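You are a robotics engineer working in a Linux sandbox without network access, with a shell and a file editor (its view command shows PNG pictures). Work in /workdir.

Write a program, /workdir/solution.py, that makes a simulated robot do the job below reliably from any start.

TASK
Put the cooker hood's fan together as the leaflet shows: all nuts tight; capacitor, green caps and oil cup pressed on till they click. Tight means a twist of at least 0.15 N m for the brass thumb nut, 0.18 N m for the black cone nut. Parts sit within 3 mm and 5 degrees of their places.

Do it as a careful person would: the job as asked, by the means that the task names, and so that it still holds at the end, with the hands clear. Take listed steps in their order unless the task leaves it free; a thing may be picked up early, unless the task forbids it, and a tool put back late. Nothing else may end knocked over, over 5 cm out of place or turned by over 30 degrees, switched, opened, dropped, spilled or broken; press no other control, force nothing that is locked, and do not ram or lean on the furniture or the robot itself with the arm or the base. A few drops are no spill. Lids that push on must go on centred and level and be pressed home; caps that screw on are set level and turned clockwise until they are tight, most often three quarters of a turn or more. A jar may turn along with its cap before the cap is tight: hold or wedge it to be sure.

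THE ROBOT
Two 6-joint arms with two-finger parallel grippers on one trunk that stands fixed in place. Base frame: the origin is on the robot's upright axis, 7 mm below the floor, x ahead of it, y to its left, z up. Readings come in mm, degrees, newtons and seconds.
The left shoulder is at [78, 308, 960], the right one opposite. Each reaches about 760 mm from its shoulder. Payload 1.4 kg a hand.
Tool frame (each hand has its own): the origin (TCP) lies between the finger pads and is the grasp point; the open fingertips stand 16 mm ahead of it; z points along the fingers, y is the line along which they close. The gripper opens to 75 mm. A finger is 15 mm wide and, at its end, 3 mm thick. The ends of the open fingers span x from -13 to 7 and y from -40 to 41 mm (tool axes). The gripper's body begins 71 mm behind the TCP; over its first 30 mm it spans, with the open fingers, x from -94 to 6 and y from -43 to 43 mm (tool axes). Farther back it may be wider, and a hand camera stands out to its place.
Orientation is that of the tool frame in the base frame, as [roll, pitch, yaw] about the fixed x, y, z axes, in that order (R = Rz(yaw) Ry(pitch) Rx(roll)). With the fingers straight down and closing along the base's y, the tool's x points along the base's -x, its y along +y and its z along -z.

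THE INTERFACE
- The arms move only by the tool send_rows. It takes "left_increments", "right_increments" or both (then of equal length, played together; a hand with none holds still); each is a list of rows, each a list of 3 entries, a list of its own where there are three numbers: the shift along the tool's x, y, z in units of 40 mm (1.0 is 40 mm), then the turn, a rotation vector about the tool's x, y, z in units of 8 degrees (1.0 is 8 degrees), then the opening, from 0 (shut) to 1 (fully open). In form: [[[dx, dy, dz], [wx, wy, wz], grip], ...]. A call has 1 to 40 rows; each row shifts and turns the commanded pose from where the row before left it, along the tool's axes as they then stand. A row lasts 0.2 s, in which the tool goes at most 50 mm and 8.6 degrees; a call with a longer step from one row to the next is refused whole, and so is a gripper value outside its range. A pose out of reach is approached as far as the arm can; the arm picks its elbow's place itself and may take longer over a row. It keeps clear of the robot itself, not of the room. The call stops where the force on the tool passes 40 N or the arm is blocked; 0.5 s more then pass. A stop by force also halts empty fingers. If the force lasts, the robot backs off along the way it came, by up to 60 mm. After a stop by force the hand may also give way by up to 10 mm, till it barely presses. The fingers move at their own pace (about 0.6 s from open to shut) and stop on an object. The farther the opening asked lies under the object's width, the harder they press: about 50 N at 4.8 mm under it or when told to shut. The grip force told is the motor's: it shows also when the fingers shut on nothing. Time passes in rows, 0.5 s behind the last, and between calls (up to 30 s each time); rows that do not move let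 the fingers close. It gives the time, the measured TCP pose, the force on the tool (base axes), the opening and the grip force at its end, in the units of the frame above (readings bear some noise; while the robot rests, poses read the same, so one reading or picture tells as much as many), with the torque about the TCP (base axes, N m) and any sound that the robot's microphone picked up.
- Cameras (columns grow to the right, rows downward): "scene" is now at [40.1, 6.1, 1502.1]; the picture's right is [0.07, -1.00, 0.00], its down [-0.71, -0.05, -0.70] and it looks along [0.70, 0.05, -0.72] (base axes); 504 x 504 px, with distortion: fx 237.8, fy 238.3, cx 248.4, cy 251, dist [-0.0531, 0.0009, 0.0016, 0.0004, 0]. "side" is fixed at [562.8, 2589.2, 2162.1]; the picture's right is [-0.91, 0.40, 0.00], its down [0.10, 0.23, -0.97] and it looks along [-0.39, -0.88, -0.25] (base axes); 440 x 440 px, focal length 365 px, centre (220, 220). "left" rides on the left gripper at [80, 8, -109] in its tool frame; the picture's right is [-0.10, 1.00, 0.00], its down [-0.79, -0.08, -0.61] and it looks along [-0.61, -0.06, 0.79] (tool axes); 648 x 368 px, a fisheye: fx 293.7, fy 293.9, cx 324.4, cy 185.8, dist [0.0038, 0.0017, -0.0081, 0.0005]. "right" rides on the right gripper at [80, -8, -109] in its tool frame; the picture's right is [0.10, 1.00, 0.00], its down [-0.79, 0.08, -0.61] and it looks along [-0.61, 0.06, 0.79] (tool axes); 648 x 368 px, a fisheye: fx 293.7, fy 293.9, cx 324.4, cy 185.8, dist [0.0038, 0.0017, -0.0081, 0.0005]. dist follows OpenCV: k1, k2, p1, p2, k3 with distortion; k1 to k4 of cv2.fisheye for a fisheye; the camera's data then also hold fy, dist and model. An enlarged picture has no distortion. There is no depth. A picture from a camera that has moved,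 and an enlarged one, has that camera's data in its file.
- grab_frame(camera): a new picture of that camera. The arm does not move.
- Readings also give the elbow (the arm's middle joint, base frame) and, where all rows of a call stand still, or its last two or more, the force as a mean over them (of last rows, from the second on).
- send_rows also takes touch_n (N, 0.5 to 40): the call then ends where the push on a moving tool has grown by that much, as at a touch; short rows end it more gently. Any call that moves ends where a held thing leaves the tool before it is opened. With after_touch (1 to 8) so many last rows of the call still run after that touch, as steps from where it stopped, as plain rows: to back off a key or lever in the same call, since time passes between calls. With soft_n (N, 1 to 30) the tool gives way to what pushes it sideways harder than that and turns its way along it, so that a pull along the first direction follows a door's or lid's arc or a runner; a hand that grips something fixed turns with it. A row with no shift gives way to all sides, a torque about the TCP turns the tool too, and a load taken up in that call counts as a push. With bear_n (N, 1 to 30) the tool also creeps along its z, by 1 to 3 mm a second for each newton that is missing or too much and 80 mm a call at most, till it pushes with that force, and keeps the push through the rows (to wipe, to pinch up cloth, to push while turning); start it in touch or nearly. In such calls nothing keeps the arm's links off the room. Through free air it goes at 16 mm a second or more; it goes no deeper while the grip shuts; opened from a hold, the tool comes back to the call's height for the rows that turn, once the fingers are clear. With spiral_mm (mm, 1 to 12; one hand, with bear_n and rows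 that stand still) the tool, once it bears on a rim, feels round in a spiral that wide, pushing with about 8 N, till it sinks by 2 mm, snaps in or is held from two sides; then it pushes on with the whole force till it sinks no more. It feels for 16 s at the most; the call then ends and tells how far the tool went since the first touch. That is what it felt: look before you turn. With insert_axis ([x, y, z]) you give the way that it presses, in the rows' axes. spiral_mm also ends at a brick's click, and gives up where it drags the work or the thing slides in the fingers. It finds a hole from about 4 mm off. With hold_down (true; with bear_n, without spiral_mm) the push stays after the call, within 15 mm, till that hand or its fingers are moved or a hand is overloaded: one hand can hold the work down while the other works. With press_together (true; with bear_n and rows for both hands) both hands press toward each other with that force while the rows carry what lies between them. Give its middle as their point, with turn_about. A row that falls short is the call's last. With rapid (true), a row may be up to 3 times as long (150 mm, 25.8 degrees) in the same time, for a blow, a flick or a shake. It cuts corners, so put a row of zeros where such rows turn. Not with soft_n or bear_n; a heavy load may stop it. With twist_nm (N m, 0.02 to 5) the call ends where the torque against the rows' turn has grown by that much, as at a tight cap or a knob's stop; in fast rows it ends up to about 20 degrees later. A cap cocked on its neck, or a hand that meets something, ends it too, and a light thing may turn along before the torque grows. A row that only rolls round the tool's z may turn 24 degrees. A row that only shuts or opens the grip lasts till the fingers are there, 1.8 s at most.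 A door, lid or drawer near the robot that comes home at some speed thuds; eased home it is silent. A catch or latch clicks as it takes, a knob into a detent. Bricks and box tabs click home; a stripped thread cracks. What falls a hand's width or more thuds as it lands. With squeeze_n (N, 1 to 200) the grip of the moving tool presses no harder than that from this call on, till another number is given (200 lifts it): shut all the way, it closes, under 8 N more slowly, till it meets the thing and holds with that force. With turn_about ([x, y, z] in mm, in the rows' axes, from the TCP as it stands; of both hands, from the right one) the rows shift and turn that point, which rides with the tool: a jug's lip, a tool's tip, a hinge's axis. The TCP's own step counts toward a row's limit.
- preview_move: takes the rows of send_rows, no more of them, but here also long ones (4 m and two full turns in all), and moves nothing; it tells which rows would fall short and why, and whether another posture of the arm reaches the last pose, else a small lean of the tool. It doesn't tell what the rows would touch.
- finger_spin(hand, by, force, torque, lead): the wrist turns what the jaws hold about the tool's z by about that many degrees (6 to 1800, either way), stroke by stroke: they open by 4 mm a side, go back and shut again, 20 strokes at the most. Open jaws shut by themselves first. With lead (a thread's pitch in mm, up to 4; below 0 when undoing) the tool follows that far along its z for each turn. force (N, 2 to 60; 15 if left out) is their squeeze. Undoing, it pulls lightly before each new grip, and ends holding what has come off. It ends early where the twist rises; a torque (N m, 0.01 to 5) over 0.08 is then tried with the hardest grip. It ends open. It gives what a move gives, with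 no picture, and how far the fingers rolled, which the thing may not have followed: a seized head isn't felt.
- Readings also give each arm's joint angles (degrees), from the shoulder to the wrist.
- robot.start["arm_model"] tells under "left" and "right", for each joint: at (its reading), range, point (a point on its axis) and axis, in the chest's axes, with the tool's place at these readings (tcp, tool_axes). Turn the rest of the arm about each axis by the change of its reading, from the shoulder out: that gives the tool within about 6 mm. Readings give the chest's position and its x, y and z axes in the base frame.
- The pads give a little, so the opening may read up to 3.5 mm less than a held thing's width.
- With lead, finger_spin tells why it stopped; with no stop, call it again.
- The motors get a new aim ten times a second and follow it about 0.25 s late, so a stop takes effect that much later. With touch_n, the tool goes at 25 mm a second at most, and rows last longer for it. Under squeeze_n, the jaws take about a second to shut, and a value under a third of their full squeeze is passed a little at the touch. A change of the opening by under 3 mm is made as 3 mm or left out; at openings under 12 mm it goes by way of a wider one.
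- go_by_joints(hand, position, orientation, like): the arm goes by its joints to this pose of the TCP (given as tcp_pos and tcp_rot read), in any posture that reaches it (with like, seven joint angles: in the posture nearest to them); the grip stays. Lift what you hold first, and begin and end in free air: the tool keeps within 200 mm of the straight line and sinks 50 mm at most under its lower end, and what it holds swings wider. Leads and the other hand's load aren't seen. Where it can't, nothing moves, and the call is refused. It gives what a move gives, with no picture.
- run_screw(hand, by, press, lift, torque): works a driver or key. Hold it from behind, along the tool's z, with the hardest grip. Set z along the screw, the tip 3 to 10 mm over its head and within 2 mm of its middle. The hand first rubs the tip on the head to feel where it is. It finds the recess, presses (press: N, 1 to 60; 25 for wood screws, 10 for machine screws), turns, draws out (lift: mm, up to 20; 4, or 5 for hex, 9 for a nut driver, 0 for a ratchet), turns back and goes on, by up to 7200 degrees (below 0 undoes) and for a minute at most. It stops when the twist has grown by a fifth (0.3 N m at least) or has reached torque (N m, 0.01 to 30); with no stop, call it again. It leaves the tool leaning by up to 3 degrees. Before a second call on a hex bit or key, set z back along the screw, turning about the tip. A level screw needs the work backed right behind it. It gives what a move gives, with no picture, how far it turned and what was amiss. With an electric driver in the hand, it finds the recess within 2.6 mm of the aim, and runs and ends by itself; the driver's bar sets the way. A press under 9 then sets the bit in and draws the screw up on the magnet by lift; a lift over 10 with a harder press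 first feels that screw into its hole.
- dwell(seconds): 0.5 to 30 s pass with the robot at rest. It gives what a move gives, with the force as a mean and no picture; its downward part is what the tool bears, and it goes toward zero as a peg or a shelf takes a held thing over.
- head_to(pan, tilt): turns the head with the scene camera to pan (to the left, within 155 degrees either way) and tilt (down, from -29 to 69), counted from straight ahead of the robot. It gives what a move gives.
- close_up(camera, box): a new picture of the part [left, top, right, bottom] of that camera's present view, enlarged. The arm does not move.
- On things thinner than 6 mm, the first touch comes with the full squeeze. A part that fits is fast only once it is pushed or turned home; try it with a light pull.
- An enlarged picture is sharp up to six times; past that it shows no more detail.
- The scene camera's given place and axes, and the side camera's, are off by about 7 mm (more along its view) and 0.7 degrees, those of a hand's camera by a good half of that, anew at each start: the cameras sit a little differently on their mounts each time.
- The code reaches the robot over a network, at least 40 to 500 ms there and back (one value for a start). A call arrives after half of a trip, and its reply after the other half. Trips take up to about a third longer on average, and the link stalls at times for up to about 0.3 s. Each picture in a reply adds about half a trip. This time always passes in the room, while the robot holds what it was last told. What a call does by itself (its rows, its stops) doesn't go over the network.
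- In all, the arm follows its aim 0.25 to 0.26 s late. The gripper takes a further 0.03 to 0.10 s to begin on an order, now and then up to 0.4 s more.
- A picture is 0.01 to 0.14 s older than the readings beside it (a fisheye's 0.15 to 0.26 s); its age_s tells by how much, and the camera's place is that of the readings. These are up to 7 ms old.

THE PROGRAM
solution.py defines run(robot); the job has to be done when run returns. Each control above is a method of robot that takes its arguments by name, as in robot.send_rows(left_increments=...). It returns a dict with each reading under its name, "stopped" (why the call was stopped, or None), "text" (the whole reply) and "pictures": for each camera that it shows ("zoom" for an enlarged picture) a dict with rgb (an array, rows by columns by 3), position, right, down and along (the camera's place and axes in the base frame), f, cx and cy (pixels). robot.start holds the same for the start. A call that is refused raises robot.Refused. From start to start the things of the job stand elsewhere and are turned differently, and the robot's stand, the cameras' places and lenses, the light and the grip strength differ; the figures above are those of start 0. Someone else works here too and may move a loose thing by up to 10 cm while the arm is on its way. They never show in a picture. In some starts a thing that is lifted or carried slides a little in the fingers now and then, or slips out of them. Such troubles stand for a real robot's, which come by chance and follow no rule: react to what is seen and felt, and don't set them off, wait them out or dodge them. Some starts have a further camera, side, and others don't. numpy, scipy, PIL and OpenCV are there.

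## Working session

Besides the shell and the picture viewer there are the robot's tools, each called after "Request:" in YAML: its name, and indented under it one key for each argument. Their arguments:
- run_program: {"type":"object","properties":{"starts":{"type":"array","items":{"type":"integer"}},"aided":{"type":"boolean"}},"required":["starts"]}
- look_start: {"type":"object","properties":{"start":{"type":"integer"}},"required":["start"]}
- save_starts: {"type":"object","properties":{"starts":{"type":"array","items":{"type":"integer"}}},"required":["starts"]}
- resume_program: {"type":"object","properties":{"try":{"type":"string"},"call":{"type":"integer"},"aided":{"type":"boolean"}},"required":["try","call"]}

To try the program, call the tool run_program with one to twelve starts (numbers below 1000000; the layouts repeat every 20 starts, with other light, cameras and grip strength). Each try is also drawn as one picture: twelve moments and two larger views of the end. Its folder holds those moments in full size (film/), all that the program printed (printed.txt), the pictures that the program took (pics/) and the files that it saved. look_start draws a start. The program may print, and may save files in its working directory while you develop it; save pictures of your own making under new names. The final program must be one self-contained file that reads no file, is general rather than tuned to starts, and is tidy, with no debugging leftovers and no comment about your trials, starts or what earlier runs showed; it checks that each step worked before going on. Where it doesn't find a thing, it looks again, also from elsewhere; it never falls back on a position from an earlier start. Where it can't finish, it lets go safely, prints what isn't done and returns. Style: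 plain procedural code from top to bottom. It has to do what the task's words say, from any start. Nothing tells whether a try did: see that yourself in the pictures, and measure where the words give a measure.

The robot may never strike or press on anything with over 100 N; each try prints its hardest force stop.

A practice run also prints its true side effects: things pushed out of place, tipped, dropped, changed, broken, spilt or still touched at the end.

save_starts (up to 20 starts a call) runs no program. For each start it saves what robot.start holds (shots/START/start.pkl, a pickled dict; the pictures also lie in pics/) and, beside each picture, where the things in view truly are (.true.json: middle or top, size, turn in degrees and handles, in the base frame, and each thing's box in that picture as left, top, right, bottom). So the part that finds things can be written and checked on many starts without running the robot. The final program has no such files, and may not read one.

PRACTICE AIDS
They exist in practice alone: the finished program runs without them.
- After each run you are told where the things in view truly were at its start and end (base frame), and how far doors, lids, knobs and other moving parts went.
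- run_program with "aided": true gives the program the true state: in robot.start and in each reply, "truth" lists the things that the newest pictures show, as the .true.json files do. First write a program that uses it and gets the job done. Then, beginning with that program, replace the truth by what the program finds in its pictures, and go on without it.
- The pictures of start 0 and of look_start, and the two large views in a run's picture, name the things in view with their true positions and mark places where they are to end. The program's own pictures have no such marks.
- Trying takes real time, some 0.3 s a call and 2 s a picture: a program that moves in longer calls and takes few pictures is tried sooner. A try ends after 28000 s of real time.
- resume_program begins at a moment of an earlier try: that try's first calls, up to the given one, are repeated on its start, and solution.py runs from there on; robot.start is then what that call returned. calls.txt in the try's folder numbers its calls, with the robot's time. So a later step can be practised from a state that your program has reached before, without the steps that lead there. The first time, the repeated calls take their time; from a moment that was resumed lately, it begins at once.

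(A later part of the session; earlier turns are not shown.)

```bash
cd /workdir; cat src/m8b_seat.py src/m8c_screw.py
```

```text
# ------------------------------------------------------------- seating a part

# The leaflet's steps: the kind, its places on the plate, its height over the table
# when it is home, and its height when it first meets what it goes on.
STEPS = {'capacitor': ([(89.7, -85)], 12, 22.5), 'rubber mount': (STUDS, 12, 37.6), 'motor': ([AXIS], 24, 37.6),
         'thumb nut': (STUDS, 28, 37.6), 'spacer': ([AXIS], 58, 97), 'impeller': ([AXIS], 70, 97),
         'cone nut': ([AXIS], 88, 97), 'housing': ([AXIS], 12, 26.6), 'green cap': (POSTS, 120.7, 131.6),
         'grease guard': ([AXIS], 125.7, 134), 'oil cup': ([AXIS], 153.3, 167.7)}
CLICKING = ('capacitor', 'green cap', 'oil cup')
SCREWED = {'thumb nut': 0.15, 'cone nut': 0.18}      # the twist, in N m, that counts as tight
FIRST_TWIST = rot_z(-15)
CENTRED_ON = {'spacer': 'motor', 'impeller': 'motor', 'cone nut': 'motor', 'grease guard': 'housing',
              'oil cup': 'grease guard'}
MATING_RING = {'motor': (62, 0), 'housing': (100, 105), 'grease guard': (49, 0)}    # radius and height


def fitted(kind=None):
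    return [part for part in things() if 'seat' in part and kind in (None, part['kind'])]


def loose(kind=None):
    return [part for part in things(WORLD['plate']) if 'seat' not in part and kind in (None, part['kind'])]


def home_of(kind, place):
    """A part's place in the plate's frame."""
    if kind in CENTRED_ON:
        place = fitted(CENTRED_ON[kind])[0]['seat'][:2, 3]
    return pose(np.eye(3), (*place, STEPS[kind][1]))


def over(seat, height):
    """The pose above a seat at this height over the table."""
    return WORLD['plate']['pose'] @ pose(seat[:3, :3], (*seat[:2, 3], height))


def approach_height(kind, seat):
    """The height at which a part clears all that stands round its place."""
    standing = np.vstack([apply(part.get('seat', np.eye(4)), SHAPES[part['kind']]['skin'])
                          for part in [WORLD['plate']] + fitted()])
    near = np.hypot(*(standing - seat[:3, 3]).T[:2]) < SHAPES[kind]['girth'] + 8
    return standing[near, 2].max() + 16


def placings(hand, kind, home):
    """The cost and the azimuth on the plate of the best way to seat a part in each class of grasp."""
    top = approach_height(kind, home)
    frames = [over(home, height) for height in np.linspace(home[2, 3], top, 3 + int((top - home[2, 3]) / 45))]
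    if kind in SCREWED:
        frames.append(over(home @ pose(FIRST_TWIST), home[2, 3] + 6))
    points = obstacles(near=frames[1][:3, 3] + 60 * UP)
    best = {}
    for grasp in grasps_of(kind, UPRIGHT_TILTS):
        azimuth, tilt, side = grasp
        grip = grasp_pose(kind, grasp)
        cost = posture_cost(hand, [frame @ grip for frame in frames], open_width(kind, grasp) - 3, points, 1.5)
        if cost is not None:
            cost += abs(tilt - 12) * (1 if kind in CLICKING else 0.5)
            key = azimuth % YAW_PERIOD.get(kind, 15), tilt, side
            best[key] = min(best.get(key, (math.inf,)), (cost, azimuth))
    return best


def best_transfer(part, frame, ways):
    """The best hand and grasp with which a part goes from frame straight to its seat, or None."""
    options = []
    for hand in SIDE:
        for cost, grasp in picks(hand, part, frame, {key[1] for key in ways[hand]}):
            key = grasp[0] % YAW_PERIOD.get(part['kind'], 15), *grasp[1:]
            if key in ways[hand]:
                options.append((cost + ways[hand][key][0], hand, grasp, ways[hand][key][1] - grasp[0]))
    return min(options, default=None)


def sight_assembly(hand, view, doubt, *but):
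    """Measures where the plate, with all that is on it, lies as this hand sees it."""
    plate = WORLD['plate']
    parts = [part for part in fitted() if part['home'] and all(part is not other for other in but)]
    model = model_of('plate') + [(SHAPES[part['kind']], part['seat']) for part in parts]
    blockers = blockers_for(hand, plate, *parts)
    found = fit(view, model, plate['pose'], doubt, blockers, widths=(5, 3, 2, 1.3, 1))
    note('assembly', view['n'], found['score'], difference(found['pose'], plate['pose']))  #DEV
    DEV['assembly'] = (model, found['pose'], blockers)  #DEV
    if found['score'] > 0.35:
        plate['pose'], plate['doubt'] = found['pose'], found['doubt']
    return found['score'] > 0.35


def level_plate():
    frame = WORLD['plate']['pose']
    WORLD['plate']['pose'] = pose(rot_z(heading(frame[:3, 0])), (*frame[:2, 3], WORLD['table']))


def sight_widely(hand, *but):
    """A first, wide look at the assembly from a new posture."""
    level_plate()
    top = max([part['seat'][2, 3] for part in fitted()], default=0)
    behind_housing = (ARM[hand]['part'] or {}).get('kind') == 'housing'
    view = photograph(hand, apply(WORLD['plate']['pose'], (10 + 0.6 * top) * UP), 400 if behind_housing else 200)
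    seen = sight_assembly(hand, view, spread(2, 2, 1, 0.3, 0.3, 0.5), *but)
    show(view, 'wide', DEV['assembly'])  #DEV
    return seen


def sight_joint(hand, sway=0.4):
    """Looks closely at the held part and at its place together. Such a look tells little of the distance."""
    view, depth = photograph_load(hand), np.r_[0.95 * sway * unit(sight_line(hand)), 0, 0, 0]
    sight_assembly(hand, view, WORLD['plate']['doubt'] + spread(*[sway] * 3, *[sway / 6] * 3) - np.outer(depth, depth))
    sight_load(hand, view)
    show(view, 'joint', DEV['assembly'], (model_of(ARM[hand]['part']['kind']), tool_now(hand) @ ARM[hand]['hold']))  #DEV


def misfit(hand, seat):
    """The shift that takes the held part's holes to the tips that go into them, and the turn."""
    kind = ARM[hand]['part']['kind']
    ring = pose(np.eye(3), MATING_RING.get(kind, (0, 0))[1] * UP)
    here, goal = tool_now(hand) @ ARM[hand]['hold'] @ ring, over(seat, STEPS[kind][2]) @ ring
    error = difference(goal, here)
    if kind not in YAW_PERIOD:
        error[3:] = vector_of(swing(here[:3, 2], goal[:3, 2]))
    return error


def mating_point(hand):
    """The middle of the held part's holes, in the tool's frame."""
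    return apply(ARM[hand]['hold'], MATING_RING.get(ARM[hand]['part']['kind'], (0, 0))[1] * UP)


def shift_load(hand, step, speed=6):
    tool = tool_now(hand)
    return glide(hand, shifted(turned_about(tool, apply(tool, mating_point(hand)), rotation_of(step[3:])), step[:3]), speed)


def aiming_step(hand, seat, offset):
    """By how much a turn of the shoulder joint alone would miss the place, and the joint step that mends it."""
    kind = ARM[hand]['part']['kind']
    radius = MATING_RING.get(kind, (20,))[0]
    error = misfit(hand, seat)
    gap, hover = -error[2], 2.5 + radius * math.radians(length(error[3:5]) + tilt_of(seat))
    arc = jacobian(hand, ARM[hand]['q'], mating_point(hand))[:3, 1]
    error[:3] -= arc * error[2] / arc[2] - offset
    yaw_lever = radius * (kind in YAW_PERIOD)
    step = correction(hand, error, mating_point(hand), yaw_lever)
    step[1] += (hover - gap) / arc[2]
    step[1] *= not -1.8 < step[1] * arc[2] < 1
    return math.hypot(*error[:2], yaw_lever * math.radians(error[5]), max(0, gap - hover - 2.5)), step


def line_up(hand, seat, offset):
    """Nudges the held part till it hovers in line with its place, as the camera confirms."""
    for look in range(4):
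        for _ in range(9):
            miss, step = aiming_step(hand, seat, offset)
            if miss < 0.3 + 0.1 * look:
                break
            nudge(hand, np.clip(step, -2.5, 2.5))
        if look == 0:
            sight_widely(hand)
        sight_joint(hand)
        note('lined up', look, aiming_step(hand, seat, offset)[0], misfit(hand, seat))  #DEV
        if aiming_step(hand, seat, offset)[0] < 0.45 + 0.1 * look:
            break


def land(hand, seat, depth):
    """Lowers the part with the shoulder joint alone, so that the other joints keep their aim."""
    arm = ARM[hand]
    rest, shoulder_joint = at_rest(hand, arm['q']), np.eye(6)[1]
    turn = (misfit(hand, seat)[2] - depth) / jacobian(hand, arm['q'], mating_point(hand))[2, 1] + 0.8
    send(hand, [rest + shoulder_joint * (drag(hand, arm['q'])[1] + turn * t) for t in np.linspace(0, 1, 8)])


def hover_over(hand, seat, offset):
    """Brings the held part square over its place, first sideways and then down; tells whether it got there."""
    sight_joint(hand)
    for _ in range(3):
        error = misfit(hand, seat)
        if -error[2] < 36 or length(error[:2]) < 3 and length(error[3:5]) < 2:
            break
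        shift_load(hand, error * (1, 1, 0, 1, 1, 1))
        sight_joint(hand, 0.8)
    for hover in (30, 8, 8):
        error = misfit(hand, seat)
        if -error[2] > hover + 6 or hover == 8 and (length(error[3:5]) > 1.2 or length(error[:2]) > 4):
            shift_load(hand, error + np.r_[hover * UP + offset, 0, 0, 0], 10)
            if -misfit(hand, seat)[2] > hover + 20:
                note('HELD UP', misfit(hand, seat))  #DEV
                return False
            if -error[2] > hover + 15:
                sight_widely(hand)
    sight_joint(hand, 0.8)
    if not is_holding(hand) or length(misfit(hand, seat)[3:5]) > 6:
        return False
    line_up(hand, seat, offset)
    return True


def sight_line(hand):
    """The line from the camera to the held part, along which its place is least sure, for each level mm."""
    line = apply(tool_now(hand), mating_point(hand)) - camera_now(hand)[:3, 3]
    return line / length(line[:2])


def slip_on(hand, seat, offset):
    """Lands the held part on its stud, shaft or rim, and tells whether it went on. Rubber needs a wiggle."""
    if not hover_over(hand, seat, offset):
        return False
    land(hand, seat, 5)
    sight_joint(hand, 1.2)
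    rubber = ARM[hand]['part']['kind'] == 'rubber mount'
    if rubber and misfit(hand, seat)[2] < 6.5:
        note('WIGGLE', misfit(hand, seat))  #DEV
        push(hand, *[rot_z(angle) @ (2.5, 0, -3.5) for angle in (0, 90, 180, 270)], -4 * UP)
        sight_joint(hand, 1.2)
    error = misfit(hand, seat)
    note('LANDED', ARM[hand]['part']['kind'], DEV['n'], error, ARM[hand]['force'])  #DEV
    return error[2] > (5.8 if rubber else 2.5) and length(error[:2]) < (4 if rubber else 2.8) and length(error[3:5]) < 10


def start_nut(hand, seat, offset):
    """Lands a nut a little short of its thread and slides it on, so that it drops; tells whether it landed."""
    away = sight_line(hand) * (1, 1, 0)
    if not hover_over(hand, seat, offset - 0.5 * away):
        return False
    land(hand, seat, 2)
    push(hand, 2.2 * away - 2 * UP, -2 * UP)
    sight_joint(hand, 1.2)
    note('LANDED', ARM[hand]['part']['kind'], DEV['n'], misfit(hand, seat), ARM[hand]['force'])  #DEV
    return True


def has_caught(hand, seat):
    """Gives a landed nut a first twist, and tells whether it then resists a light pull."""
    tool, centred = tool_now(hand), length(misfit(hand, seat)[:2]) < 5
    bear_along(hand, turned_about(tool, apply(tool, mating_point(hand)), FIRST_TWIST), -2 * UP, 6)
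    push(hand, 3 * UP)
    note('PULLED', (tool_now(hand) - tool)[:3, 3], ARM[hand]['force'])  #DEV
    if centred and (tool_now(hand) - tool)[2, 3] < 6:
        return True
    glide(hand, shifted(tool, 8 * UP), 6)
    return False


def wedge_in(hand, seat, offset):
    """Dips a corner of the capacitor into its socket, slides it into the socket's corner and rights it there."""
    axes = over(seat, 0)[:3, :2]
    signs = np.where((shoulder(hand) - over(seat, 0)[:3, 3]) @ axes > 0, 1, -1)
    along, across = (axes * signs).T
    leaning = seat @ pose(rotation_of((-8 * signs[1], 5 * signs[0], 0)))
    if not hover_over(hand, leaning, offset - 5 * (along + across)):
        return False
    land(hand, leaning, 1)
    push(hand, *[a * along + b * across for a, b in ((2, 2), (3.5, 3.5), (5, 1), (1, 5), (2, 2))])
    sight_joint(hand, 1.2)
    tool, before = tool_now(hand), misfit(hand, seat)
    corner = min(apply(tool @ ARM[hand]['hold'], SHAPES['capacitor']['skin']), key=lambda point: point[2])
    if length(before[:2]) < 4:
        bear_along(hand, turned_about(tool, corner, rotation_of(before[3:])), 1.8 * (along + across) - 2 * UP, 1)
        push(hand, -5 * UP)
        sight_joint(hand, 1.5)
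    error = misfit(hand, seat)
    note('LANDED capacitor', DEV['n'], before, error, ARM[hand]['force'])  #DEV
    return error[2] - before[2] > 2.2 and length((error - before)[:2]) < 2


def engage(hand, seat):
    """Gets the held part started on its place. A miss leaves it at a known height, which tells how far off it was."""
    kind, offset = ARM[hand]['part']['kind'], np.zeros(3)
    start = wedge_in if kind == 'capacitor' else start_nut if kind in SCREWED else slip_on
    for attempt in range(6):
        landed = start(hand, seat, offset)
        if not is_holding(hand):
            break
        sunk, line = misfit(hand, seat)[2], sight_line(hand)
        if (landed and has_caught(hand, seat)) if kind in SCREWED else (landed or WORLD['clicked']):
            return True
        if attempt % 2 or kind == 'capacitor' or sunk > 6:
            offset = 0.3 * attempt * rot_z(137 * attempt)[:, 0]
        else:
            offset = np.clip((0.7 * (kind not in SCREWED) - sunk) / line[2], -1.8, 1.8) * line * (1, 1, 0)
        rise(hand, max(misfit(hand, seat)[2] + 6, 1), 6)
    return False


def push_home(hand, seat):
    """Lowers the held part to its seat and presses it down, till it clicks if it is to click."""
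    kind = ARM[hand]['part']['kind']
    _, home, entry = STEPS[kind]
    shift_load(hand, misfit(hand, seat) * (0, 0, 1, 1, 1, 0) + np.r_[(home - entry) * UP, 0, 0, 0], 5)
    for force in (8, 14, 20, 26, 31) if kind in CLICKING else (5,):
        push(hand, -force * UP)
        note('bear', force, ARM[hand]['force'], misfit(hand, seat), ARM[hand]['width'])  #DEV
        if WORLD['clicked']:
            break
    relax(hand)


def centre_guard(hand):
    """Lifts the guard by the cup that has clicked onto it and sets it on the plate's axis; returns the cup's seat."""
    guard = fitted('grease guard')[0]
    guard.update(seat=pose(np.eye(3), STEPS['grease guard'][1] * UP), home=False)
    _, home, entry = STEPS['oil cup']
    seat = pose(np.eye(3), home * UP)
    sight_widely(hand)
    note('CENTRE?', misfit(hand, seat))  #DEV
    if length(misfit(hand, seat)[:2]) > 1.2:
        ARM[hand]['part']['weight'] = guard.get('weight', 1)
        for attempt in range(6):
            error = misfit(hand, seat) * (1, 1, 1, 0, 0, 0) + (0, 0, home + 3 - entry, 0, 0, 0)
            note('CENTRE', error)  #DEV
            if length(error[:2]) < 0.7 + 0.1 * attempt:
                break
            nudge(hand, correction(hand, np.clip(error, -3, 3), mating_point(hand)))
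            sight_widely(hand)
        land(hand, seat, entry - home - 2)
        relax(hand)
        sight_widely(hand); note('CENTRED', misfit(hand, seat))  #DEV
    return seat


def sight_seat(hand, part, sway):
    """Measures how a part sits on the assembly, and tells whether it is there at all."""
    kind = part['kind']
    view, blockers = photograph(hand, middle_of(part), 1.1 * SHAPES[kind]['size'] + 20), blockers_for(hand, part)
    sight_assembly(hand, view, WORLD['plate']['doubt'] + spread(*[sway] * 3, *[sway / 5] * 3), part)
    expected = over(part['goal'], part['seat'][2, 3])
    play, tilt = 0.03 * min(SHAPES[kind]['girth'], 30), 0.7 if kind in SCREWED else 2
    doubt = spread(play, play, 3, tilt, tilt, 1)
    found = fit(view, model_of(kind), expected, doubt, blockers, widths=(7, 4, 2.5, 1.5, 1))
    show(view, 'seat %.2f' % found['score'], DEV['assembly'], (model_of(kind), found['pose'], blockers))  #DEV
    note('SEAT', kind, view['n'], found['score'], (invert(WORLD['plate']['pose']) @ found['pose'])[:3, 3], tilt_of(found['pose']))  #DEV
    if found['score'] > 0.4:
        part['seat'] = invert(WORLD['plate']['pose']) @ found['pose']
    return found['score'] > 0.4


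def measure_seat(hand, part):
    return sight_widely(hand, part) and sight_seat(hand, part, 0.1)


def is_centred(part):
    """Whether a part sits straight on its place. The bounds widen to those of the task with each refit."""
    error, leeway = difference(part['seat'], part['goal']), min(part.get('refits', 0), 2)
    return length(error[:2]) < 2.4 + 0.3 * leeway and length(error[3:]) < 4 + 0.5 * leeway


def is_down(part):
    return part['seat'][2, 3] - part['goal'][2, 3] < 1.6 + 0.5 * min(part.get('refits', 0), 2)


def leave_on(hand, seat):
    """Presses the held part home, unless it is to be screwed, and lets go if it stayed on; tells whether it did."""
    part = ARM[hand]['part']
    if part['kind'] in SCREWED:
        relax(hand)
    else:
        push_home(hand, seat)
        sight_joint(hand, 1.5)
        error = misfit(hand, seat)
        note('PUSHED', error)  #DEV
        on_tip = part['kind'] == 'rubber mount' and error[2] < 9
        if not WORLD['clicked'] and (on_tip or length(error[:2]) > 5 or length(error[3:5]) > 14):
            rise(hand, max(error[2], 0) + 15)
            return False
    if part['kind'] == 'oil cup' and WORLD['clicked']:
        seat = centre_guard(hand)
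    let_go(hand, 18 if part['kind'] == 'housing' else 9)
    proud = max((part['pose'] - WORLD['plate']['pose'] @ seat)[2, 3], 0)
    part.update(goal=seat, seat=shifted(seat, proud * UP), home=False)
    rise(hand, 25)
    return True


def put_on(hand, seat):
    """Carries the held part to its seat, puts it on and lets go; tells whether it went on."""
    height = approach_height(ARM[hand]['part']['kind'], seat)
    WORLD['clicked'] = False
    save_state('held%d' % DEV['calls'])  #DEV
    above = joints_for(hand, over(seat, height) @ invert(ARM[hand]['hold']), -3)
    return (travel(hand, above) and is_holding(hand) and sight_widely(hand)
            and engage(hand, seat) and leave_on(hand, seat))
# ------------------------------------------------------------------ screwing

def turning_pose(part, height, azimuth, tilt):
    return over(pose(np.eye(3), part['goal'][:3, 3]), height) @ grasp_pose(part['kind'], (azimuth, tilt, 0))


def strokes_on(part, hand, tilt, points, least):
    """The runs of falling azimuths through which a hand can turn a nut at this tilt, each after its worth."""
    run, roll = [], 0
    for azimuth in range(720, 0, -8):
        tools = [turning_pose(part, STEPS[part['kind']][1] + extra, azimuth, tilt) for extra in (0, 8, 25)]
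        if posture_cost(hand, tools, GRIPS[part['kind']][0] + 12, points, least) is None:
            run = []
            continue
        last, roll = roll, joints_for(hand, tools[0])[5]
        run = run * int(abs(roll - last) < 30) + [azimuth]
        if len(run) > 2:
            yield 8 * len(run) - 3 * abs(tilt - 15) * min(1, len(run) / 20), hand, tilt, run


def widest_stroke(part):
    """The hand, the tilt and the azimuths of the longest clockwise stroke on a nut, with less room if need be."""
    points, strokes = obstacles(part, near=middle_of(part) + 60 * UP), []
    points = points[points[:, 2] > WORLD['table'] + STEPS[part['kind']][1] + 2]
    for least in (6, 4, 2.5):
        for hand, tilt in itertools.product(SIDE, range(3, 43, 3)):
            strokes += strokes_on(part, hand, tilt, points, least)
        if strokes and len(max(strokes)[3]) > 7:
            break
    if not strokes:
        raise RuntimeError('no hand can turn the %s' % part['kind'])
    return max(strokes)[1:]


def sweep(hand, tools, opening):
    """Works the jaws, then takes the tool through these poses; tells whether nothing stopped it."""
    arm = ARM[hand]
    wait, arm['opening'] = [arm['aim']] * (0 if opening == arm['opening'] else 2), opening
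    corners = [q for q in (joints_for(hand, tool, -5) for tool in tools) if q is not None]
    path = paced(hand, [arm['q']] + corners, 40)
    aims = leading_aims(hand, path)
    return send(hand, wait + aims + [aims[-1], at_rest(hand, path[-1])], squeeze_n=200)


def firm_twists(kind, twists, share=1.2):
    """Which of these readings pass that of the freely running nut by this share of the twist that is asked for."""
    return np.array(twists) - min(np.median(twists), 0.1) > share * SCREWED[kind]


def turn_nut(hand, part, tools, twists, step):
    """Grips a nut and turns it through these poses, reading its twist at each step; returns how far it got."""
    arm, kind, reached = ARM[hand], part['kind'], 0
    while reached < len(tools) - 1 and firm_twists(kind, twists).sum() < 2:
        ahead = tools[reached + 1:][:1 if firm_twists(kind, twists, 0.7)[-3:].any() else step]
        if not sweep(hand, ahead, 0) or arm['width'] < GRIPS[kind][0] - 4:
            return min(range(len(tools)), key=lambda i: abs(difference(tools[i], tool_now(hand))[5]))
        reached += len(ahead)
        twists.append(arm['torque'][2])
    return reached


def screw_down(part):
    """Turns a nut clockwise, stroke by stroke, till it is down and has twice taken more than the twist asked for."""
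    kind = part['kind']
    width, home = GRIPS[kind][0], STEPS[kind][1]
    hand, tilt, azimuths = widest_stroke(part)
    note('STROKE', hand, tilt, azimuths[0], azimuths[-1])  #DEV
    ARM[hand]['opening'] = width + 12
    above = joints_for(hand, turning_pose(part, home + 25, azimuths[0], tilt), -5)
    if not (travel(hand, above) and measure_seat(hand, part)):
        return False
    height, allowance, twists, tight = part['seat'][2, 3], np.zeros(3), [0.05, 0.05], False
    glide(hand, turning_pose(part, height, azimuths[0], tilt), 8)
    turns = (azimuths[0] - azimuths[-1]) / 360
    for stroke in range(int(13 / turns)):
        firm = firm_twists(kind, twists)
        if stroke % 3 == 0 or firm.any():
            if not sight_seat(hand, part, 1):
                break
            height = max(part['seat'][2, 3], home)
            tight = firm.sum() >= 2 and is_down(part)
            if tight:
                break
            if not (is_down(part) and firm[-4:].any()):
                twists = list(np.array(twists)[~firm])
        tools = [turning_pose(part, max(height + (azimuth - azimuths[0]) / 360, home), azimuth, tilt)
                 for azimuth in azimuths]
        trim(hand, tools[0], 1.8)
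        count = len(twists)  #DEV
        reached = turn_nut(hand, part, tools, twists, 3 if height - turns < home + 1.5 else len(tools))
        note('TURN', stroke, height, ARM[hand]['width'], reached, np.array(twists[count:]), WORLD['stop'])  #DEV
        height = max(height - turns * reached / len(tools), home)
        back = [turning_pose(part, height, azimuth, tilt) for azimuth in azimuths[:max(reached, 1)][::-1]]
        sweep(hand, [shifted(tool, allowance * i / len(back)) for i, tool in enumerate(back, 1)], width + 12)
        allowance = np.clip(allowance + 0.6 * difference(back[-1], tool_now(hand))[:3], -5, 5)
    rise(hand, 25)
    return tight
```

```bash
cd /workdir; cat src/m7_find.py src/m9_run.py
```

```text
# ------------------------------------------------------------ finding parts

# For each kind: how many there are, its colour, and the height and radius of its coloured patch.
LOOKS = {'housing': (1, 'slate', 100, 78), 'motor': (1, 'blue', 20, 26), 'impeller': (1, 'grey', 15, 62),
         'grease guard': (1, 'grey', 14, 52), 'oil cup': (1, 'brown', 15, 23), 'capacitor': (1, 'grey', 9, 18),
         'cone nut': (1, 'black', 13, 14), 'spacer': (1, 'white', 8, 9), 'thumb nut': (3, 'brass', 11, 11),
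         'rubber mount': (3, 'red', 7, 10), 'green cap': (3, 'green', 9, 8)}
BIG_KINDS = ('housing', 'motor', 'impeller', 'grease guard')
YAW_PERIOD = {'housing': 360, 'motor': 120, 'capacitor': 180}    # all other parts are round
TUBE_BORES = {'rubber mount': 3.5, 'spacer': 4.4}     # their two ends differ by a countersink alone


def share_of(views, colour, *heights):
    """For each cell of the grid, the share of the views that see this colour there."""
    total, weights = 0, 1e-7
    for view in views:
        eye, image = view['camera'][:3, 3], likeness(view, colour)
        nearness = 1 / (np.square(GRID[:, :1, 0] - eye[0]) + np.square(GRID[:1, :, 1] - eye[1]) + 200 ** 2)
        total += nearness * np.min([from_above(view, image, height) for height in heights], axis=0)
        weights += nearness * from_above(view, view['free'][::2, ::2], heights[0])
    return total / weights


def span_of(values, least):
    """The range that these coordinates of a filled rectangle cover."""
    edges = np.arange(values.min() - 4, values.max() + 5)
    counts = np.convolve(np.histogram(values, edges)[0], np.ones(3), 'same')
    full = np.flatnonzero(counts > least * np.percentile(counts, 80))
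    return edges[full[0]] + 0.5, edges[full[-1]] + 0.5


def map_table(views):
    """Finds the mats, the table's near edge and the foot of the leaflet."""
    table = WORLD['table']
    cells = np.dstack([GRID, np.full(GRID.shape[:2], table)])
    wood = share_of(views, 'wood', table)
    patches = []
    for colour in ('yellow', 'orange'):
        mask = share_of(views, colour, table + MAT_HEIGHT, table + 3) > 0.15 + 0.5 * wood
        _, labels, stats, _ = cv2.connectedComponentsWithStats(cv2.morphologyEx(np.uint8(mask), cv2.MORPH_OPEN, disc(2)))
        if len(stats) < 2:
            raise RuntimeError('the %s mat was not found' % colour)
        patches.append(cells[labels == 1 + stats[1:, cv2.CC_STAT_AREA].argmax()])
    yaw = (cv2.minAreaRect(np.vstack(patches)[:, :2].astype(np.float32))[2] + 45) % 90 - 45
    bench = pose(rot_z(yaw), WORLD['plate']['pose'][:3, 3])
    spans = np.array([[span_of(values, 0.23) for values in apply(invert(bench), patch).T[:2]] for patch in patches])
    WORLD['mats'] = [(bench @ pose(np.eye(3), np.r_[span.mean(axis=1), 0]), np.r_[np.ptp(span, axis=1) / 2, MAT_HEIGHT])
                     for span in spans]
    right, left = spans[:, 1].min(), spans[:, 1].max()
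    depth, across, _ = apply(invert(bench), cells[wood > 0.35]).T
    edge = span_of(depth[(depth < 0) & (np.abs(across) < 140)], 0.4)[0]
    depth, across, _ = apply(invert(bench), cells[share_of(views, 'grey', table) > 0.35]).T
    feet = [np.percentile(np.r_[depth[(depth > 160) & (np.abs(across - y) < 20)], 330], 3) for y in (-80, 0, 80)]
    foot = np.polyfit((-80, 0, 80), feet, 1)
    ends = span_of(np.r_[across[(np.abs(depth - np.polyval(foot, across) - 35) < 20) & (np.abs(across) < 260)], 0], 0.5)
    leaflet = [(np.polyval(foot, y) + 0.2 * z, y, z) for y in np.linspace(*ends, 24) for z in range(0, 280, 15)]
    sides = [(x, y, z) for x in range(-300, 300, 20) for y in (left + 240, right - 270) for z in range(0, 100, 20)]
    WORLD.update(bench=bench, edge=edge, right=right, left=left, foot=foot, leaflet=np.mean(ends),
                 walls=apply(bench, leaflet + sides))
    note('table', yaw, spans.ravel(), WORLD['mats'][0][1], WORLD['mats'][1][1], edge, foot, np.array(ends))  #DEV


def on_bench(point, inset):
    """Whether a point lies in the working area, by this much."""
    depth, across, _ = apply(invert(WORLD['bench']), point)
    far = np.polyval(WORLD['foot'], across) + (-22 if abs(across - WORLD['leaflet']) < 260 else 70)
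    return (WORLD['edge'] + inset < depth < far - inset
            and WORLD['right'] - 170 + inset < across < WORLD['left'] + 170 - inset)


def levels_near(point, radius):
    """The heights of the table, the mats or the plate within a radius of a point."""
    points = point + radius * np.vstack([circle(2, 1), np.zeros(3)])
    heights = np.zeros(len(points))
    for frame, corner in slabs():
        heights[(np.abs(apply(invert(frame), points)) < corner)[:, :2].all(axis=1)] = corner[2]
    return WORLD['table'] + np.unique(heights)


def resting_turns(kind, leaning):
    """The ways in which a part may stand or lie, and also lean if it is at a mat's edge."""
    if kind in BIG_KINDS:
        yaws = [rot_z(yaw) for yaw in range(0, YAW_PERIOD.get(kind, 1), 6)]
        return yaws + [rot_z(yaw) @ rot_x(tilt) @ rot_z(-yaw)
                       for tilt, step in ((6, 45), (11, 20)) for yaw in range(0, 360, step) if leaning]
    if kind == 'capacitor':
        tilts = [(0, 0), (90, 0)] + [(72, 0), (108, 0), (90, 18), (90, -18)] * leaning
        return [rot_z(yaw) @ rot_y(pitch) @ rot_x(roll) for yaw in range(0, 180, 10) for roll, pitch in tilts]
    rings = [(0, 360), (90, 22.5), (180, 360)] + [(14, 60), (28, 45), (152, 45), (166, 60)] * leaning
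    return [rot_z(yaw) @ rot_x(tilt) for tilt, step in rings for yaw in np.arange(0, 360, step)
            if tilt < 90 or kind not in TUBE_BORES or tilt + yaw / 180 < 91]


def resting_height(kind, turn):
    """How high a part's middle is over what it rests on."""
    return -((SHAPES[kind]['skin'] - SHAPES[kind]['centre']) @ turn[2]).min()


def has_its_colour(view, kind, frame, blockers):
    """Whether enough of a part would show at this pose, and the picture has its colour there."""
    shape = SHAPES[kind]
    points = apply(frame, 0.2 * shape['centre'] + 0.8 * shape['skin'])
    shown = ~is_hidden(view, points, blockers)
    columns, rows = (project(view, points[shown]) // 2).astype(int).T
    return shown.mean() > 0.3 and likeness(view, LOOKS[kind][1])[rows, columns].mean() > 0.04


def locate(view, kind, middle, sway, blockers):
    """Finds how a part lies whose middle is within some sway mm of this point."""
    model, centre, eye = model_of(kind), SHAPES[kind]['centre'], view['camera'][:3, 3]
    size = SHAPES[kind]['size'] * view['focal'] / length(middle - eye)
    widths = [width for width in (7, 5, 3.5, 2.5, 1.7, 1.2, 1) if width < max(2, size / 12)]
    levels = levels_near(middle, SHAPES[kind]['size'] + sway)
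    lean = 4 if kind in BIG_KINDS else 12
    cases = [(level, False, spread(sway, sway, 1, 0.6, 0.6, 12)) for level in levels]
    cases.append((levels[0], True, spread(sway, sway, 3, lean, lean, 12)))
    fits = []
    for level, leaning, doubt in cases:
        guesses = []
        for turn in resting_turns(kind, leaning):
            point = eye + (middle - eye) * (level + resting_height(kind, turn) - eye[2]) / (middle - eye)[2]
            guesses.append(align(view, model, pose(turn, point - turn @ centre), doubt, blockers))
        for guess, _ in sorted(guesses, key=lambda guess: -guess[1])[:4]:
            found = fit(view, model, guess, doubt, blockers, guess, widths)
            beneath = levels_near(apply(found['pose'], centre), SHAPES[kind]['girth'] + 3 if leaning else 2)
            likely = len(beneath) > 1 if leaning else level in beneath
            fits.append((found['support'] * (0.92 if leaning else 1) * (1 if likely else 0.7), found))
    found = max(fits, key=lambda item: item[0])[1]
    others = []
    if kind == 'housing':       # one lug may have been taken for another
        frames = [found['pose'] @ pose(rot_z(a - b)) for a, b in itertools.permutations(POST_ANGLES, 2)]
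        others = [fit(view, model, frame, found['doubt'] + spread(1, 1, 1, 0.5, 0.5, 3), blockers, frame, widths)
                  for frame in frames + [found['pose']]]
    elif kind in BIG_KINDS and found['score'] < 0.66:       # or one ring for another
        turns = [rot_z(yaw) @ rot_x(tilt) @ rot_z(-yaw) for tilt in (4, 9) for yaw in range(0, 360, 45)]
        others = [fit(view, model, turned_about(found['pose'], apply(found['pose'], centre), turn),
                      spread(3, 3, 3, 4, 4, 4), blockers, widths=widths) for turn in turns]
    return max([found] + others, key=lambda other: other['support'])


def clear_views(views, point, radius, blockers):
    """The views that show a ball in space best, the nearest first."""
    ball = point + radius * np.vstack([np.eye(3), -np.eye(3)[:2], np.zeros(3)])
    return sorted([view for view in views if is_free(view, project(view, ball)).sum() > 2],
                  key=lambda view: length(point - view['camera'][:3, 3]) + 150 * is_hidden(view, ball, blockers).sum())


def is_taken(point):
    """Whether a known part lies there."""
    return any(length((point - middle_of(part))[:2]) < LOOKS[part['kind']][3] + 4
               or np.hypot(*(apply(pose_of(part), SHAPES[part['kind']]['skin']) - point).T[:2]).min() < 9.5 * (part['kind'] == 'motor')
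               for part in things(WORLD['plate']))


def candidates(views, kind):
    """Places where a patch of this kind's colour and size shows, the clearest first."""
    _, colour, height, radius = LOOKS[kind]
    share = share_of(views, colour, WORLD['table'] + 6 + height).astype(np.float32)
    kernels = [disc(round(radius * scale / GRID_STEP)) for scale in (1, 1.8)]
    inner, outer = [cv2.filter2D(share, -1, kernel / kernel.sum()) for kernel in kernels]
    evidence = inner - (1.2 if colour == 'grey' else 1) * outer
    least = 0.025 if kind == 'oil cup' else 0.07        # the ground shows through the cup
    peaks = np.argwhere(evidence >= np.maximum(cv2.dilate(evidence, np.ones((radius + 1,) * 2, np.uint8)), least))
    places = [(evidence[tuple(cell)], np.r_[GRID[tuple(cell)], WORLD['table'] + 6 + height]) for cell in peaks]
    places.sort(key=lambda place: -place[0])
    return [(strength, point) for strength, point in places if on_bench(point, 0) and not is_taken(point)]


def examine(views, kind, point):
    """Fits a part at a candidate's place in the best view, and scores it in the next ones too."""
    blockers = [(SHAPES[thing['kind']], pose_of(thing)) for thing in things() if thing['kind'] in BIG_KINDS]
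    views = clear_views(views, point, LOOKS[kind][3], blockers)[:3]
    if not views:
        return None, 0.0
    middle = np.r_[point[:2], WORLD['table'] + 8 + SHAPES[kind]['centre'][2]] if kind in BIG_KINDS else point
    sway = 3 + LOOKS[kind][3] / 6
    found = locate(views[0], kind, middle, sway, blockers)
    if kind in BIG_KINDS and found['score'] < 0.6:
        middle = apply(locate(views[0], kind, middle, 2.2 * sway, blockers)['pose'], SHAPES[kind]['centre'])
        found = max(found, locate(views[0], kind, middle, sway / 2, blockers), key=lambda other: other['support'])
    scores = [found['score']]
    coloured = has_its_colour(views[0], kind, found['pose'], blockers)
    for view in views[1:]:
        found = fit(view, model_of(kind), found['pose'], found['doubt'] + spread(1.5, 1.5, 1.5, 1, 1, 1), blockers,
                    widths=(2.5, 1.5, 1))
        scores.append(found['score'])
    for view in views:
        view.pop('gradients', None)
    DEV['examined'] = views[-1], scores  #DEV
    return {'kind': kind, 'pose': found['pose']}, coloured * np.mean(scores)


def least_score(kind):
    """The share of a part's edges that must show for it to count as seen."""
    return {'thumb nut': 0.41, 'cone nut': 0.45, 'spacer': 0.62}.get(kind, 0.5) - 0.04 * min(WORLD['slack'], 1.5)


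def find_parts(views, kind):
    """Adds the parts of a kind that are not yet known and that these views show."""
    missing = LOOKS[kind][0] - sum(part['kind'] == kind for part in WORLD['parts'])
    if not missing:
        return
    finds = []
    for rank, (strength, point) in enumerate(candidates(views, kind)[:missing + 7]):
        if rank > missing + 1 and sum(worth > 0.95 for worth, _ in finds) >= missing:
            break
        part, score = examine(views, kind, point)
        note('candidate', kind, point.round(), strength, score, part and tilt_of(part['pose']))  #DEV
        if score > least_score(kind) - 0.05 and score + strength > 0.6:
            finds.append((score + strength, part))
    for _, part in sorted(finds, key=lambda find: -find[0]):
        if missing and not is_taken(part['pose'][:3, 3]):
            WORLD['parts'].append(part)
            missing -= 1


def survey(roll):
    """Pictures of the table from high above, with the wrists rolled sideways by this much."""
    plate, views = WORLD['plate']['pose'][:3, 3], []
    for hand in ('right', 'left'):
        if not park():
            raise RuntimeError('an arm has no clear way back')
        ends = [-SIDE[hand] * heading(point - shoulder(hand)) for point in (plate, (400, plate[1] + SIDE[hand] * 500, 0))]
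        for reach, count in (((-25, 112, 82), 3), ((10, 75, 82), 4), ((38, 44, 82), 4)):
            for slew in np.linspace(*ends, count):
                swing_to(hand, [slew + 0.8 * roll, *reach, 90 + roll, 0])
                views.append(take_view(hand, (FISHEYE_CENTRE[0], 0), 150))
            ends.reverse()
    return views


def take_stock(views):
    for kind in LOOKS:
        find_parts(views, kind)


def go_and_look(hand, point, distance, *but):
    """Brings the hand's camera to a clear view of a point, from about this far."""
    points, blockers = obstacles(), blockers_for(hand, *but)
    ball = point + 12 * np.vstack([np.eye(3), -np.eye(3)[:2]])

    def cost(q):
        eye = (tool_at(hand, q) @ CAMERA_MOUNT[hand])[:3, 3]
        hidden = sum(hidden_by(shape, at, ball, eye).sum() for shape, at in blockers)
        return length(eye - point) + 60 * hidden + 2 * abs(angle_between(eye - point, UP) - 38) + 0.3 * abs(q[5])

    options = [q for q in viewpoints(hand, point, distance, distance + 170, 40)
               if clearance(hand, tool_at(hand, q), 75, points) > 24]
    return any(travel(hand, q) for q in sorted(options, key=cost)[:3])


def read_label(view, frame):
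    """Turns a lying capacitor's frame so that its top is the end that the print lies nearer to."""
    face = np.sign(frame[2, 1])
    x, z = np.meshgrid(*[np.arange(-14.5, 14.6, 0.25)] * 2)
    pixels = project(view, apply(frame, np.dstack([x, np.full(x.shape, 9 * face), z + 17])))
    image = cv2.remap(view['rgb'].mean(axis=2), pixels.astype(np.float32), None, cv2.INTER_LINEAR)
    ink = cv2.morphologyEx(cv2.GaussianBlur(image, (0, 0), 1.5), cv2.MORPH_TOPHAT, disc(9))
    ink = ink > 0.5 * np.percentile(ink, 97)
    offset = np.array([x[ink].mean(), z[ink].mean()])
    note('label', offset, ink.mean())  #DEV
    quarter = round(math.degrees(math.atan2(*offset)) / 90)
    return frame @ turned_about(np.eye(4), SHAPES['capacitor']['centre'], rot_y(90 * quarter))


def read_ends(view, part, frame):
    """Turns a tube's frame so that its foot is the countersunk end, going by this look and the earlier ones."""
    centre = SHAPES[part['kind']]['centre']
    evidence = part.get('evidence', 0.01) * frame[:3, 2] @ part['pose'][:3, 2]
    slant = unit(apply(invert(frame), view['camera'][:3, 3]) - centre)[2]
    radii = TUBE_BORES[part['kind']] + np.array([[0.55], [1.8], [2.55]])
    pixels = project(view, apply(frame, circle(10, 1)[:, None] * radii + (1 + np.sign(slant)) * centre))
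    pixels = pixels[is_free(view, pixels).all(axis=1)].astype(np.float32)
    if len(pixels) > 30 and abs(slant) > 0.18:
        image = np.log(cv2.GaussianBlur(view['rgb'].mean(axis=2), (0, 0), 1.2) + 8)
        inner, outer = np.abs(np.diff(cv2.remap(image, pixels, None, cv2.INTER_LINEAR))).mean(axis=0)
        evidence -= np.sign(slant) * (inner - outer - 0.12)
        note('ends', inner, outer, slant, evidence); DEV['ends'] = inner, outer, slant  #DEV
    part['evidence'] = abs(evidence)
    return frame if evidence >= 0 else frame @ turned_about(np.eye(4), centre, rot_x(180))


def inspect(part):
    """Takes a close look at how a loose part lies, and tells whether it is still there."""
    kind, middle = part['kind'], middle_of(part)
    size = SHAPES[kind]['size']
    hands = sorted(SIDE, key=lambda hand: reach_to(hand, part))
    hand = next((hand for hand in hands if go_and_look(hand, middle, 150 + 1.5 * size, part)), hands[0])
    view, blockers = photograph(hand, middle, 1.1 * size + 22), blockers_for(hand, part)
    found = locate(view, kind, middle, 5, blockers)
    if kind == 'capacitor' and abs(found['pose'][2, 1]) > 0.7:
        frame = read_label(view, found['pose'])
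        found = fit(view, model_of(kind), frame, found['doubt'] + spread(1, 1, 0.5, 1, 1, 1), blockers, frame, (7, 4, 2, 1))
    note('inspect', kind, hand, view['n'], found['score'], tilt_of(found['pose']), middle_of({'kind': kind, 'pose': found['pose']}) - middle)  #DEV
    show(view, 'inspect %.2f' % found['score'], (model_of(kind), found['pose'], blockers))  #DEV
    if found['score'] > least_score(kind) and has_its_colour(view, kind, found['pose'], blockers):
        part['pose'] = read_ends(view, part, found['pose']) if kind in TUBE_BORES else found['pose']
        part['doubt'] = found['doubt']
        return True
    WORLD['surprise'] = middle
    look_again(hand, part)
    return False


def look_again(hand, part):
    """Forgets where a part was, and looks for it round that place."""
    kind, middle = part['kind'], middle_of(part)
    size, views = SHAPES[kind]['size'], []
    WORLD['parts'] = [other for other in WORLD['parts'] if other is not part]
    known = len(loose(kind))
    for offsets in ([(0, -50), (0, 0), (0, 50)], [(-80, 50), (-80, -50), (80, -50), (80, 50)]):
        for offset in offsets:
            point = np.r_[middle[:2] + offset, WORLD['table']]
            go_and_look(hand, point, 320 + size / 2)
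            views.append(photograph(hand, point, 180 + size))
        take_stock(views)
        if len(loose(kind)) > known:
            break


def review():
    """After a hand has met or seen something unexpected, checks that the big parts near it are where they were."""
    point = WORLD['surprise']
    for kind in BIG_KINDS:
        for part in loose(kind):
            if point is not None and length((middle_of(part) - point)[:2]) < SHAPES[kind]['girth'] + 200:
                inspect(part)
    WORLD['surprise'] = None
# ---------------------------------------------------------------------- run

def wake(robot):
    """Sets up the records and takes both arms to their resting place."""
    WORLD.clear()
    WORLD.update(robot=robot, plate={'kind': 'plate'}, parts=[], mats=[], walls=np.zeros((0, 3)),
                 clicked=False, surprise=None, slack=0, random=np.random.default_rng(1))
    for hand in SIDE:
        ARM[hand] = {'calibration': CALIBRATION_GUESS, 'stiction': np.full((2, 6), 0.5), 'opening': 75,
                     'part': None, 'failed grasps': []}
    take_readings(robot.start)
    for hand in SIDE:
        reset_command(hand)
        if DEV.get('resume'): continue  #DEV
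        swing_to(hand, np.r_[ARM[hand]['q'][0], HOME[1:]])
        swing_to(hand, HOME)


def next_loose(kind):
    """A loose part of this kind. If none is known, or if a big part has gone, it is looked for from other sides."""
    for roll in (15, -15, 0, None):
        lacking = [big for big in BIG_KINDS if not loose(big) + fitted(big)] + [kind] * (not loose(kind))
        if not lacking:
            break
        if roll is None:
            raise RuntimeError('the %s was not found' % lacking[0])
        take_stock(survey(roll))
    return min(loose(kind), key=lambda part: (part.get('tries', 0) // 4, middle_of(part)[0]))


def fetch_and_put_on(kind, place):
    """Gets a part of this kind onto its place, standing it upright first if need be."""
    home = home_of(kind, place)
    for attempt in range(16):
        review()
        part = next_loose(kind)
        part['tries'] = part.get('tries', 0) + 1
        WORLD['slack'] = 0.4 * np.clip(attempt - 4, 0, 7)
        if not inspect(part):
            continue
        level_plate()
        ways = {hand: placings(hand, kind, home) for hand in SIDE}
        ease = {hand: min(ways[hand].values(), default=(999,))[0] for hand in SIDE}
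        part['pose'] = levelled(part)
        plan = best_transfer(part, part['pose'], ways)
        note('PLAN', kind, plan, ease, time.process_time())  #DEV
        limit = min(ease.values()) + 45 + 12 * attempt
        if plan is None or plan[0] > limit:
            placer = min(SIDE, key=ease.get)
            if regrasp(part, placer, lambda at: (best_transfer(part, at, ways) or (999,))[0] < limit, plan is None):
                continue
        if plan is None:
            make_room_for(part)
            continue
        _, hand, grasp, yaw = plan
        if pick(hand, part, grasp):
            if put_on(hand, home @ pose(rot_z(yaw))):
                return hand, part, grasp
            put_aside(hand, grasp)
            if search_for_plate(hand):
                bring_plate()
    raise RuntimeError('the %s could not be put on' % kind)


def refit(hand, part, grasp):
    """Takes hold of a part that does not sit right, to press it again or to put it on anew."""
    only_press = part['kind'] in CLICKING and (WORLD['clicked'] or is_centred(part))
    seat = part.pop('seat')
    part.update(pose=WORLD['plate']['pose'] @ seat, refits=part.get('refits', 0) + 1)
    if not take_hold(hand, part, grasp):
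        part['seat'] = seat
    elif only_press:
        leave_on(hand, part['goal'])
    elif lift(hand, 28):
        put_on(hand, part['goal'])
    put_aside(hand, grasp)


def is_on(hand, part):
    """Measures how a part sits. If it does not show, looks for the plate and then for the part from elsewhere."""
    if measure_seat(hand, part):
        return True
    if search_for_plate(hand):
        bring_plate()
    return go_and_look(hand, middle_of(part), 170, part) and measure_seat(hand, part)


def secure(hand, part, grasp):
    """Checks a part that was put on, and sees to it that it is home and fast; tells whether it is."""
    kind = part['kind']
    for attempt in range(4):
        if 'seat' not in part or not is_on(hand, part):
            break
        if kind in SCREWED:
            if screw_down(part):
                return True
        elif is_centred(part) and is_down(part) and (WORLD['clicked'] or kind not in CLICKING or attempt > 1):
            return True
        elif attempt < 3:
            refit(hand, part, grasp)
    return False


def clear_for_housing():
    """Moves away the parts that the hands could hardly get at with the housing on the plate."""
    housing = {'kind': 'housing', 'seat': home_of('housing', AXIS)}

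    def is_shut_in(part):
        frame = levelled(part)
        WORLD['parts'].append(housing)
        count = sum(len(picks(hand, part, frame, tilts_near(frame), *loose('housing'))) for hand in SIDE)
        WORLD['parts'].pop()
        note('shut in?', part['kind'], count)  #DEV
        return count < 6

    for _ in range(6):
        near = [part for part in loose() if part['kind'] != 'housing'
                and length((middle_of(part) - middle_of(housing))[:2]) < 240]
        part = next(filter(is_shut_in, near), None)
        if part is None or not move_away(part):
            break


def mount(kind, place):
    """One step of the leaflet."""
    if kind == 'housing':
        clear_for_housing()
    for _ in range(4):
        hand, part, grasp = fetch_and_put_on(kind, place)
        if secure(hand, part, grasp):
            part.update(home=True, seat=shifted(part['goal'], (part['seat'] - part['goal'])[:3, 3] * (0.8, 0.8, 0)))
            return
        note('NOT SECURED', kind)  #DEV
        search_for_plate(hand)
        if 'seat' in part:
            look_again(hand, part)
    raise RuntimeError('the %s does not sit as it should' % kind)


def get_ready():
    calibrate()
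    views = survey(0)
    map_table(views)
    take_stock(views)
    for kind, (count, *_) in LOOKS.items():
        if len(loose(kind)) < count:
            take_stock(survey(15))
            break
    save_state('stock')  #DEV
    bring_plate()
    save_state('plate')  #DEV


def run(robot):
    to_do = [(kind, place) for kind, (places, _, _) in STEPS.items() for place in places]
    wake(robot)
    try:
        get_ready()
        while to_do:
            note('==== STEP', 17 - len(to_do), to_do[0][0])  #DEV
            mount(*to_do[0])
            save_state(str(17 - len(to_do)))  #DEV
            to_do.pop(0)
        print('The fan is put together.')
    except (RuntimeError, robot.Refused) as trouble:
        note(traceback.format_exc())  #DEV
        print('Stopped, as %s. Not done: %s.' % (trouble, ', '.join(kind for kind, _ in to_do)))
    for hand in SIDE:
        if ARM[hand]['part']:
            set_down(hand, ARM[hand]['part']['pose'])
    if 'table' in WORLD:
        park()
```

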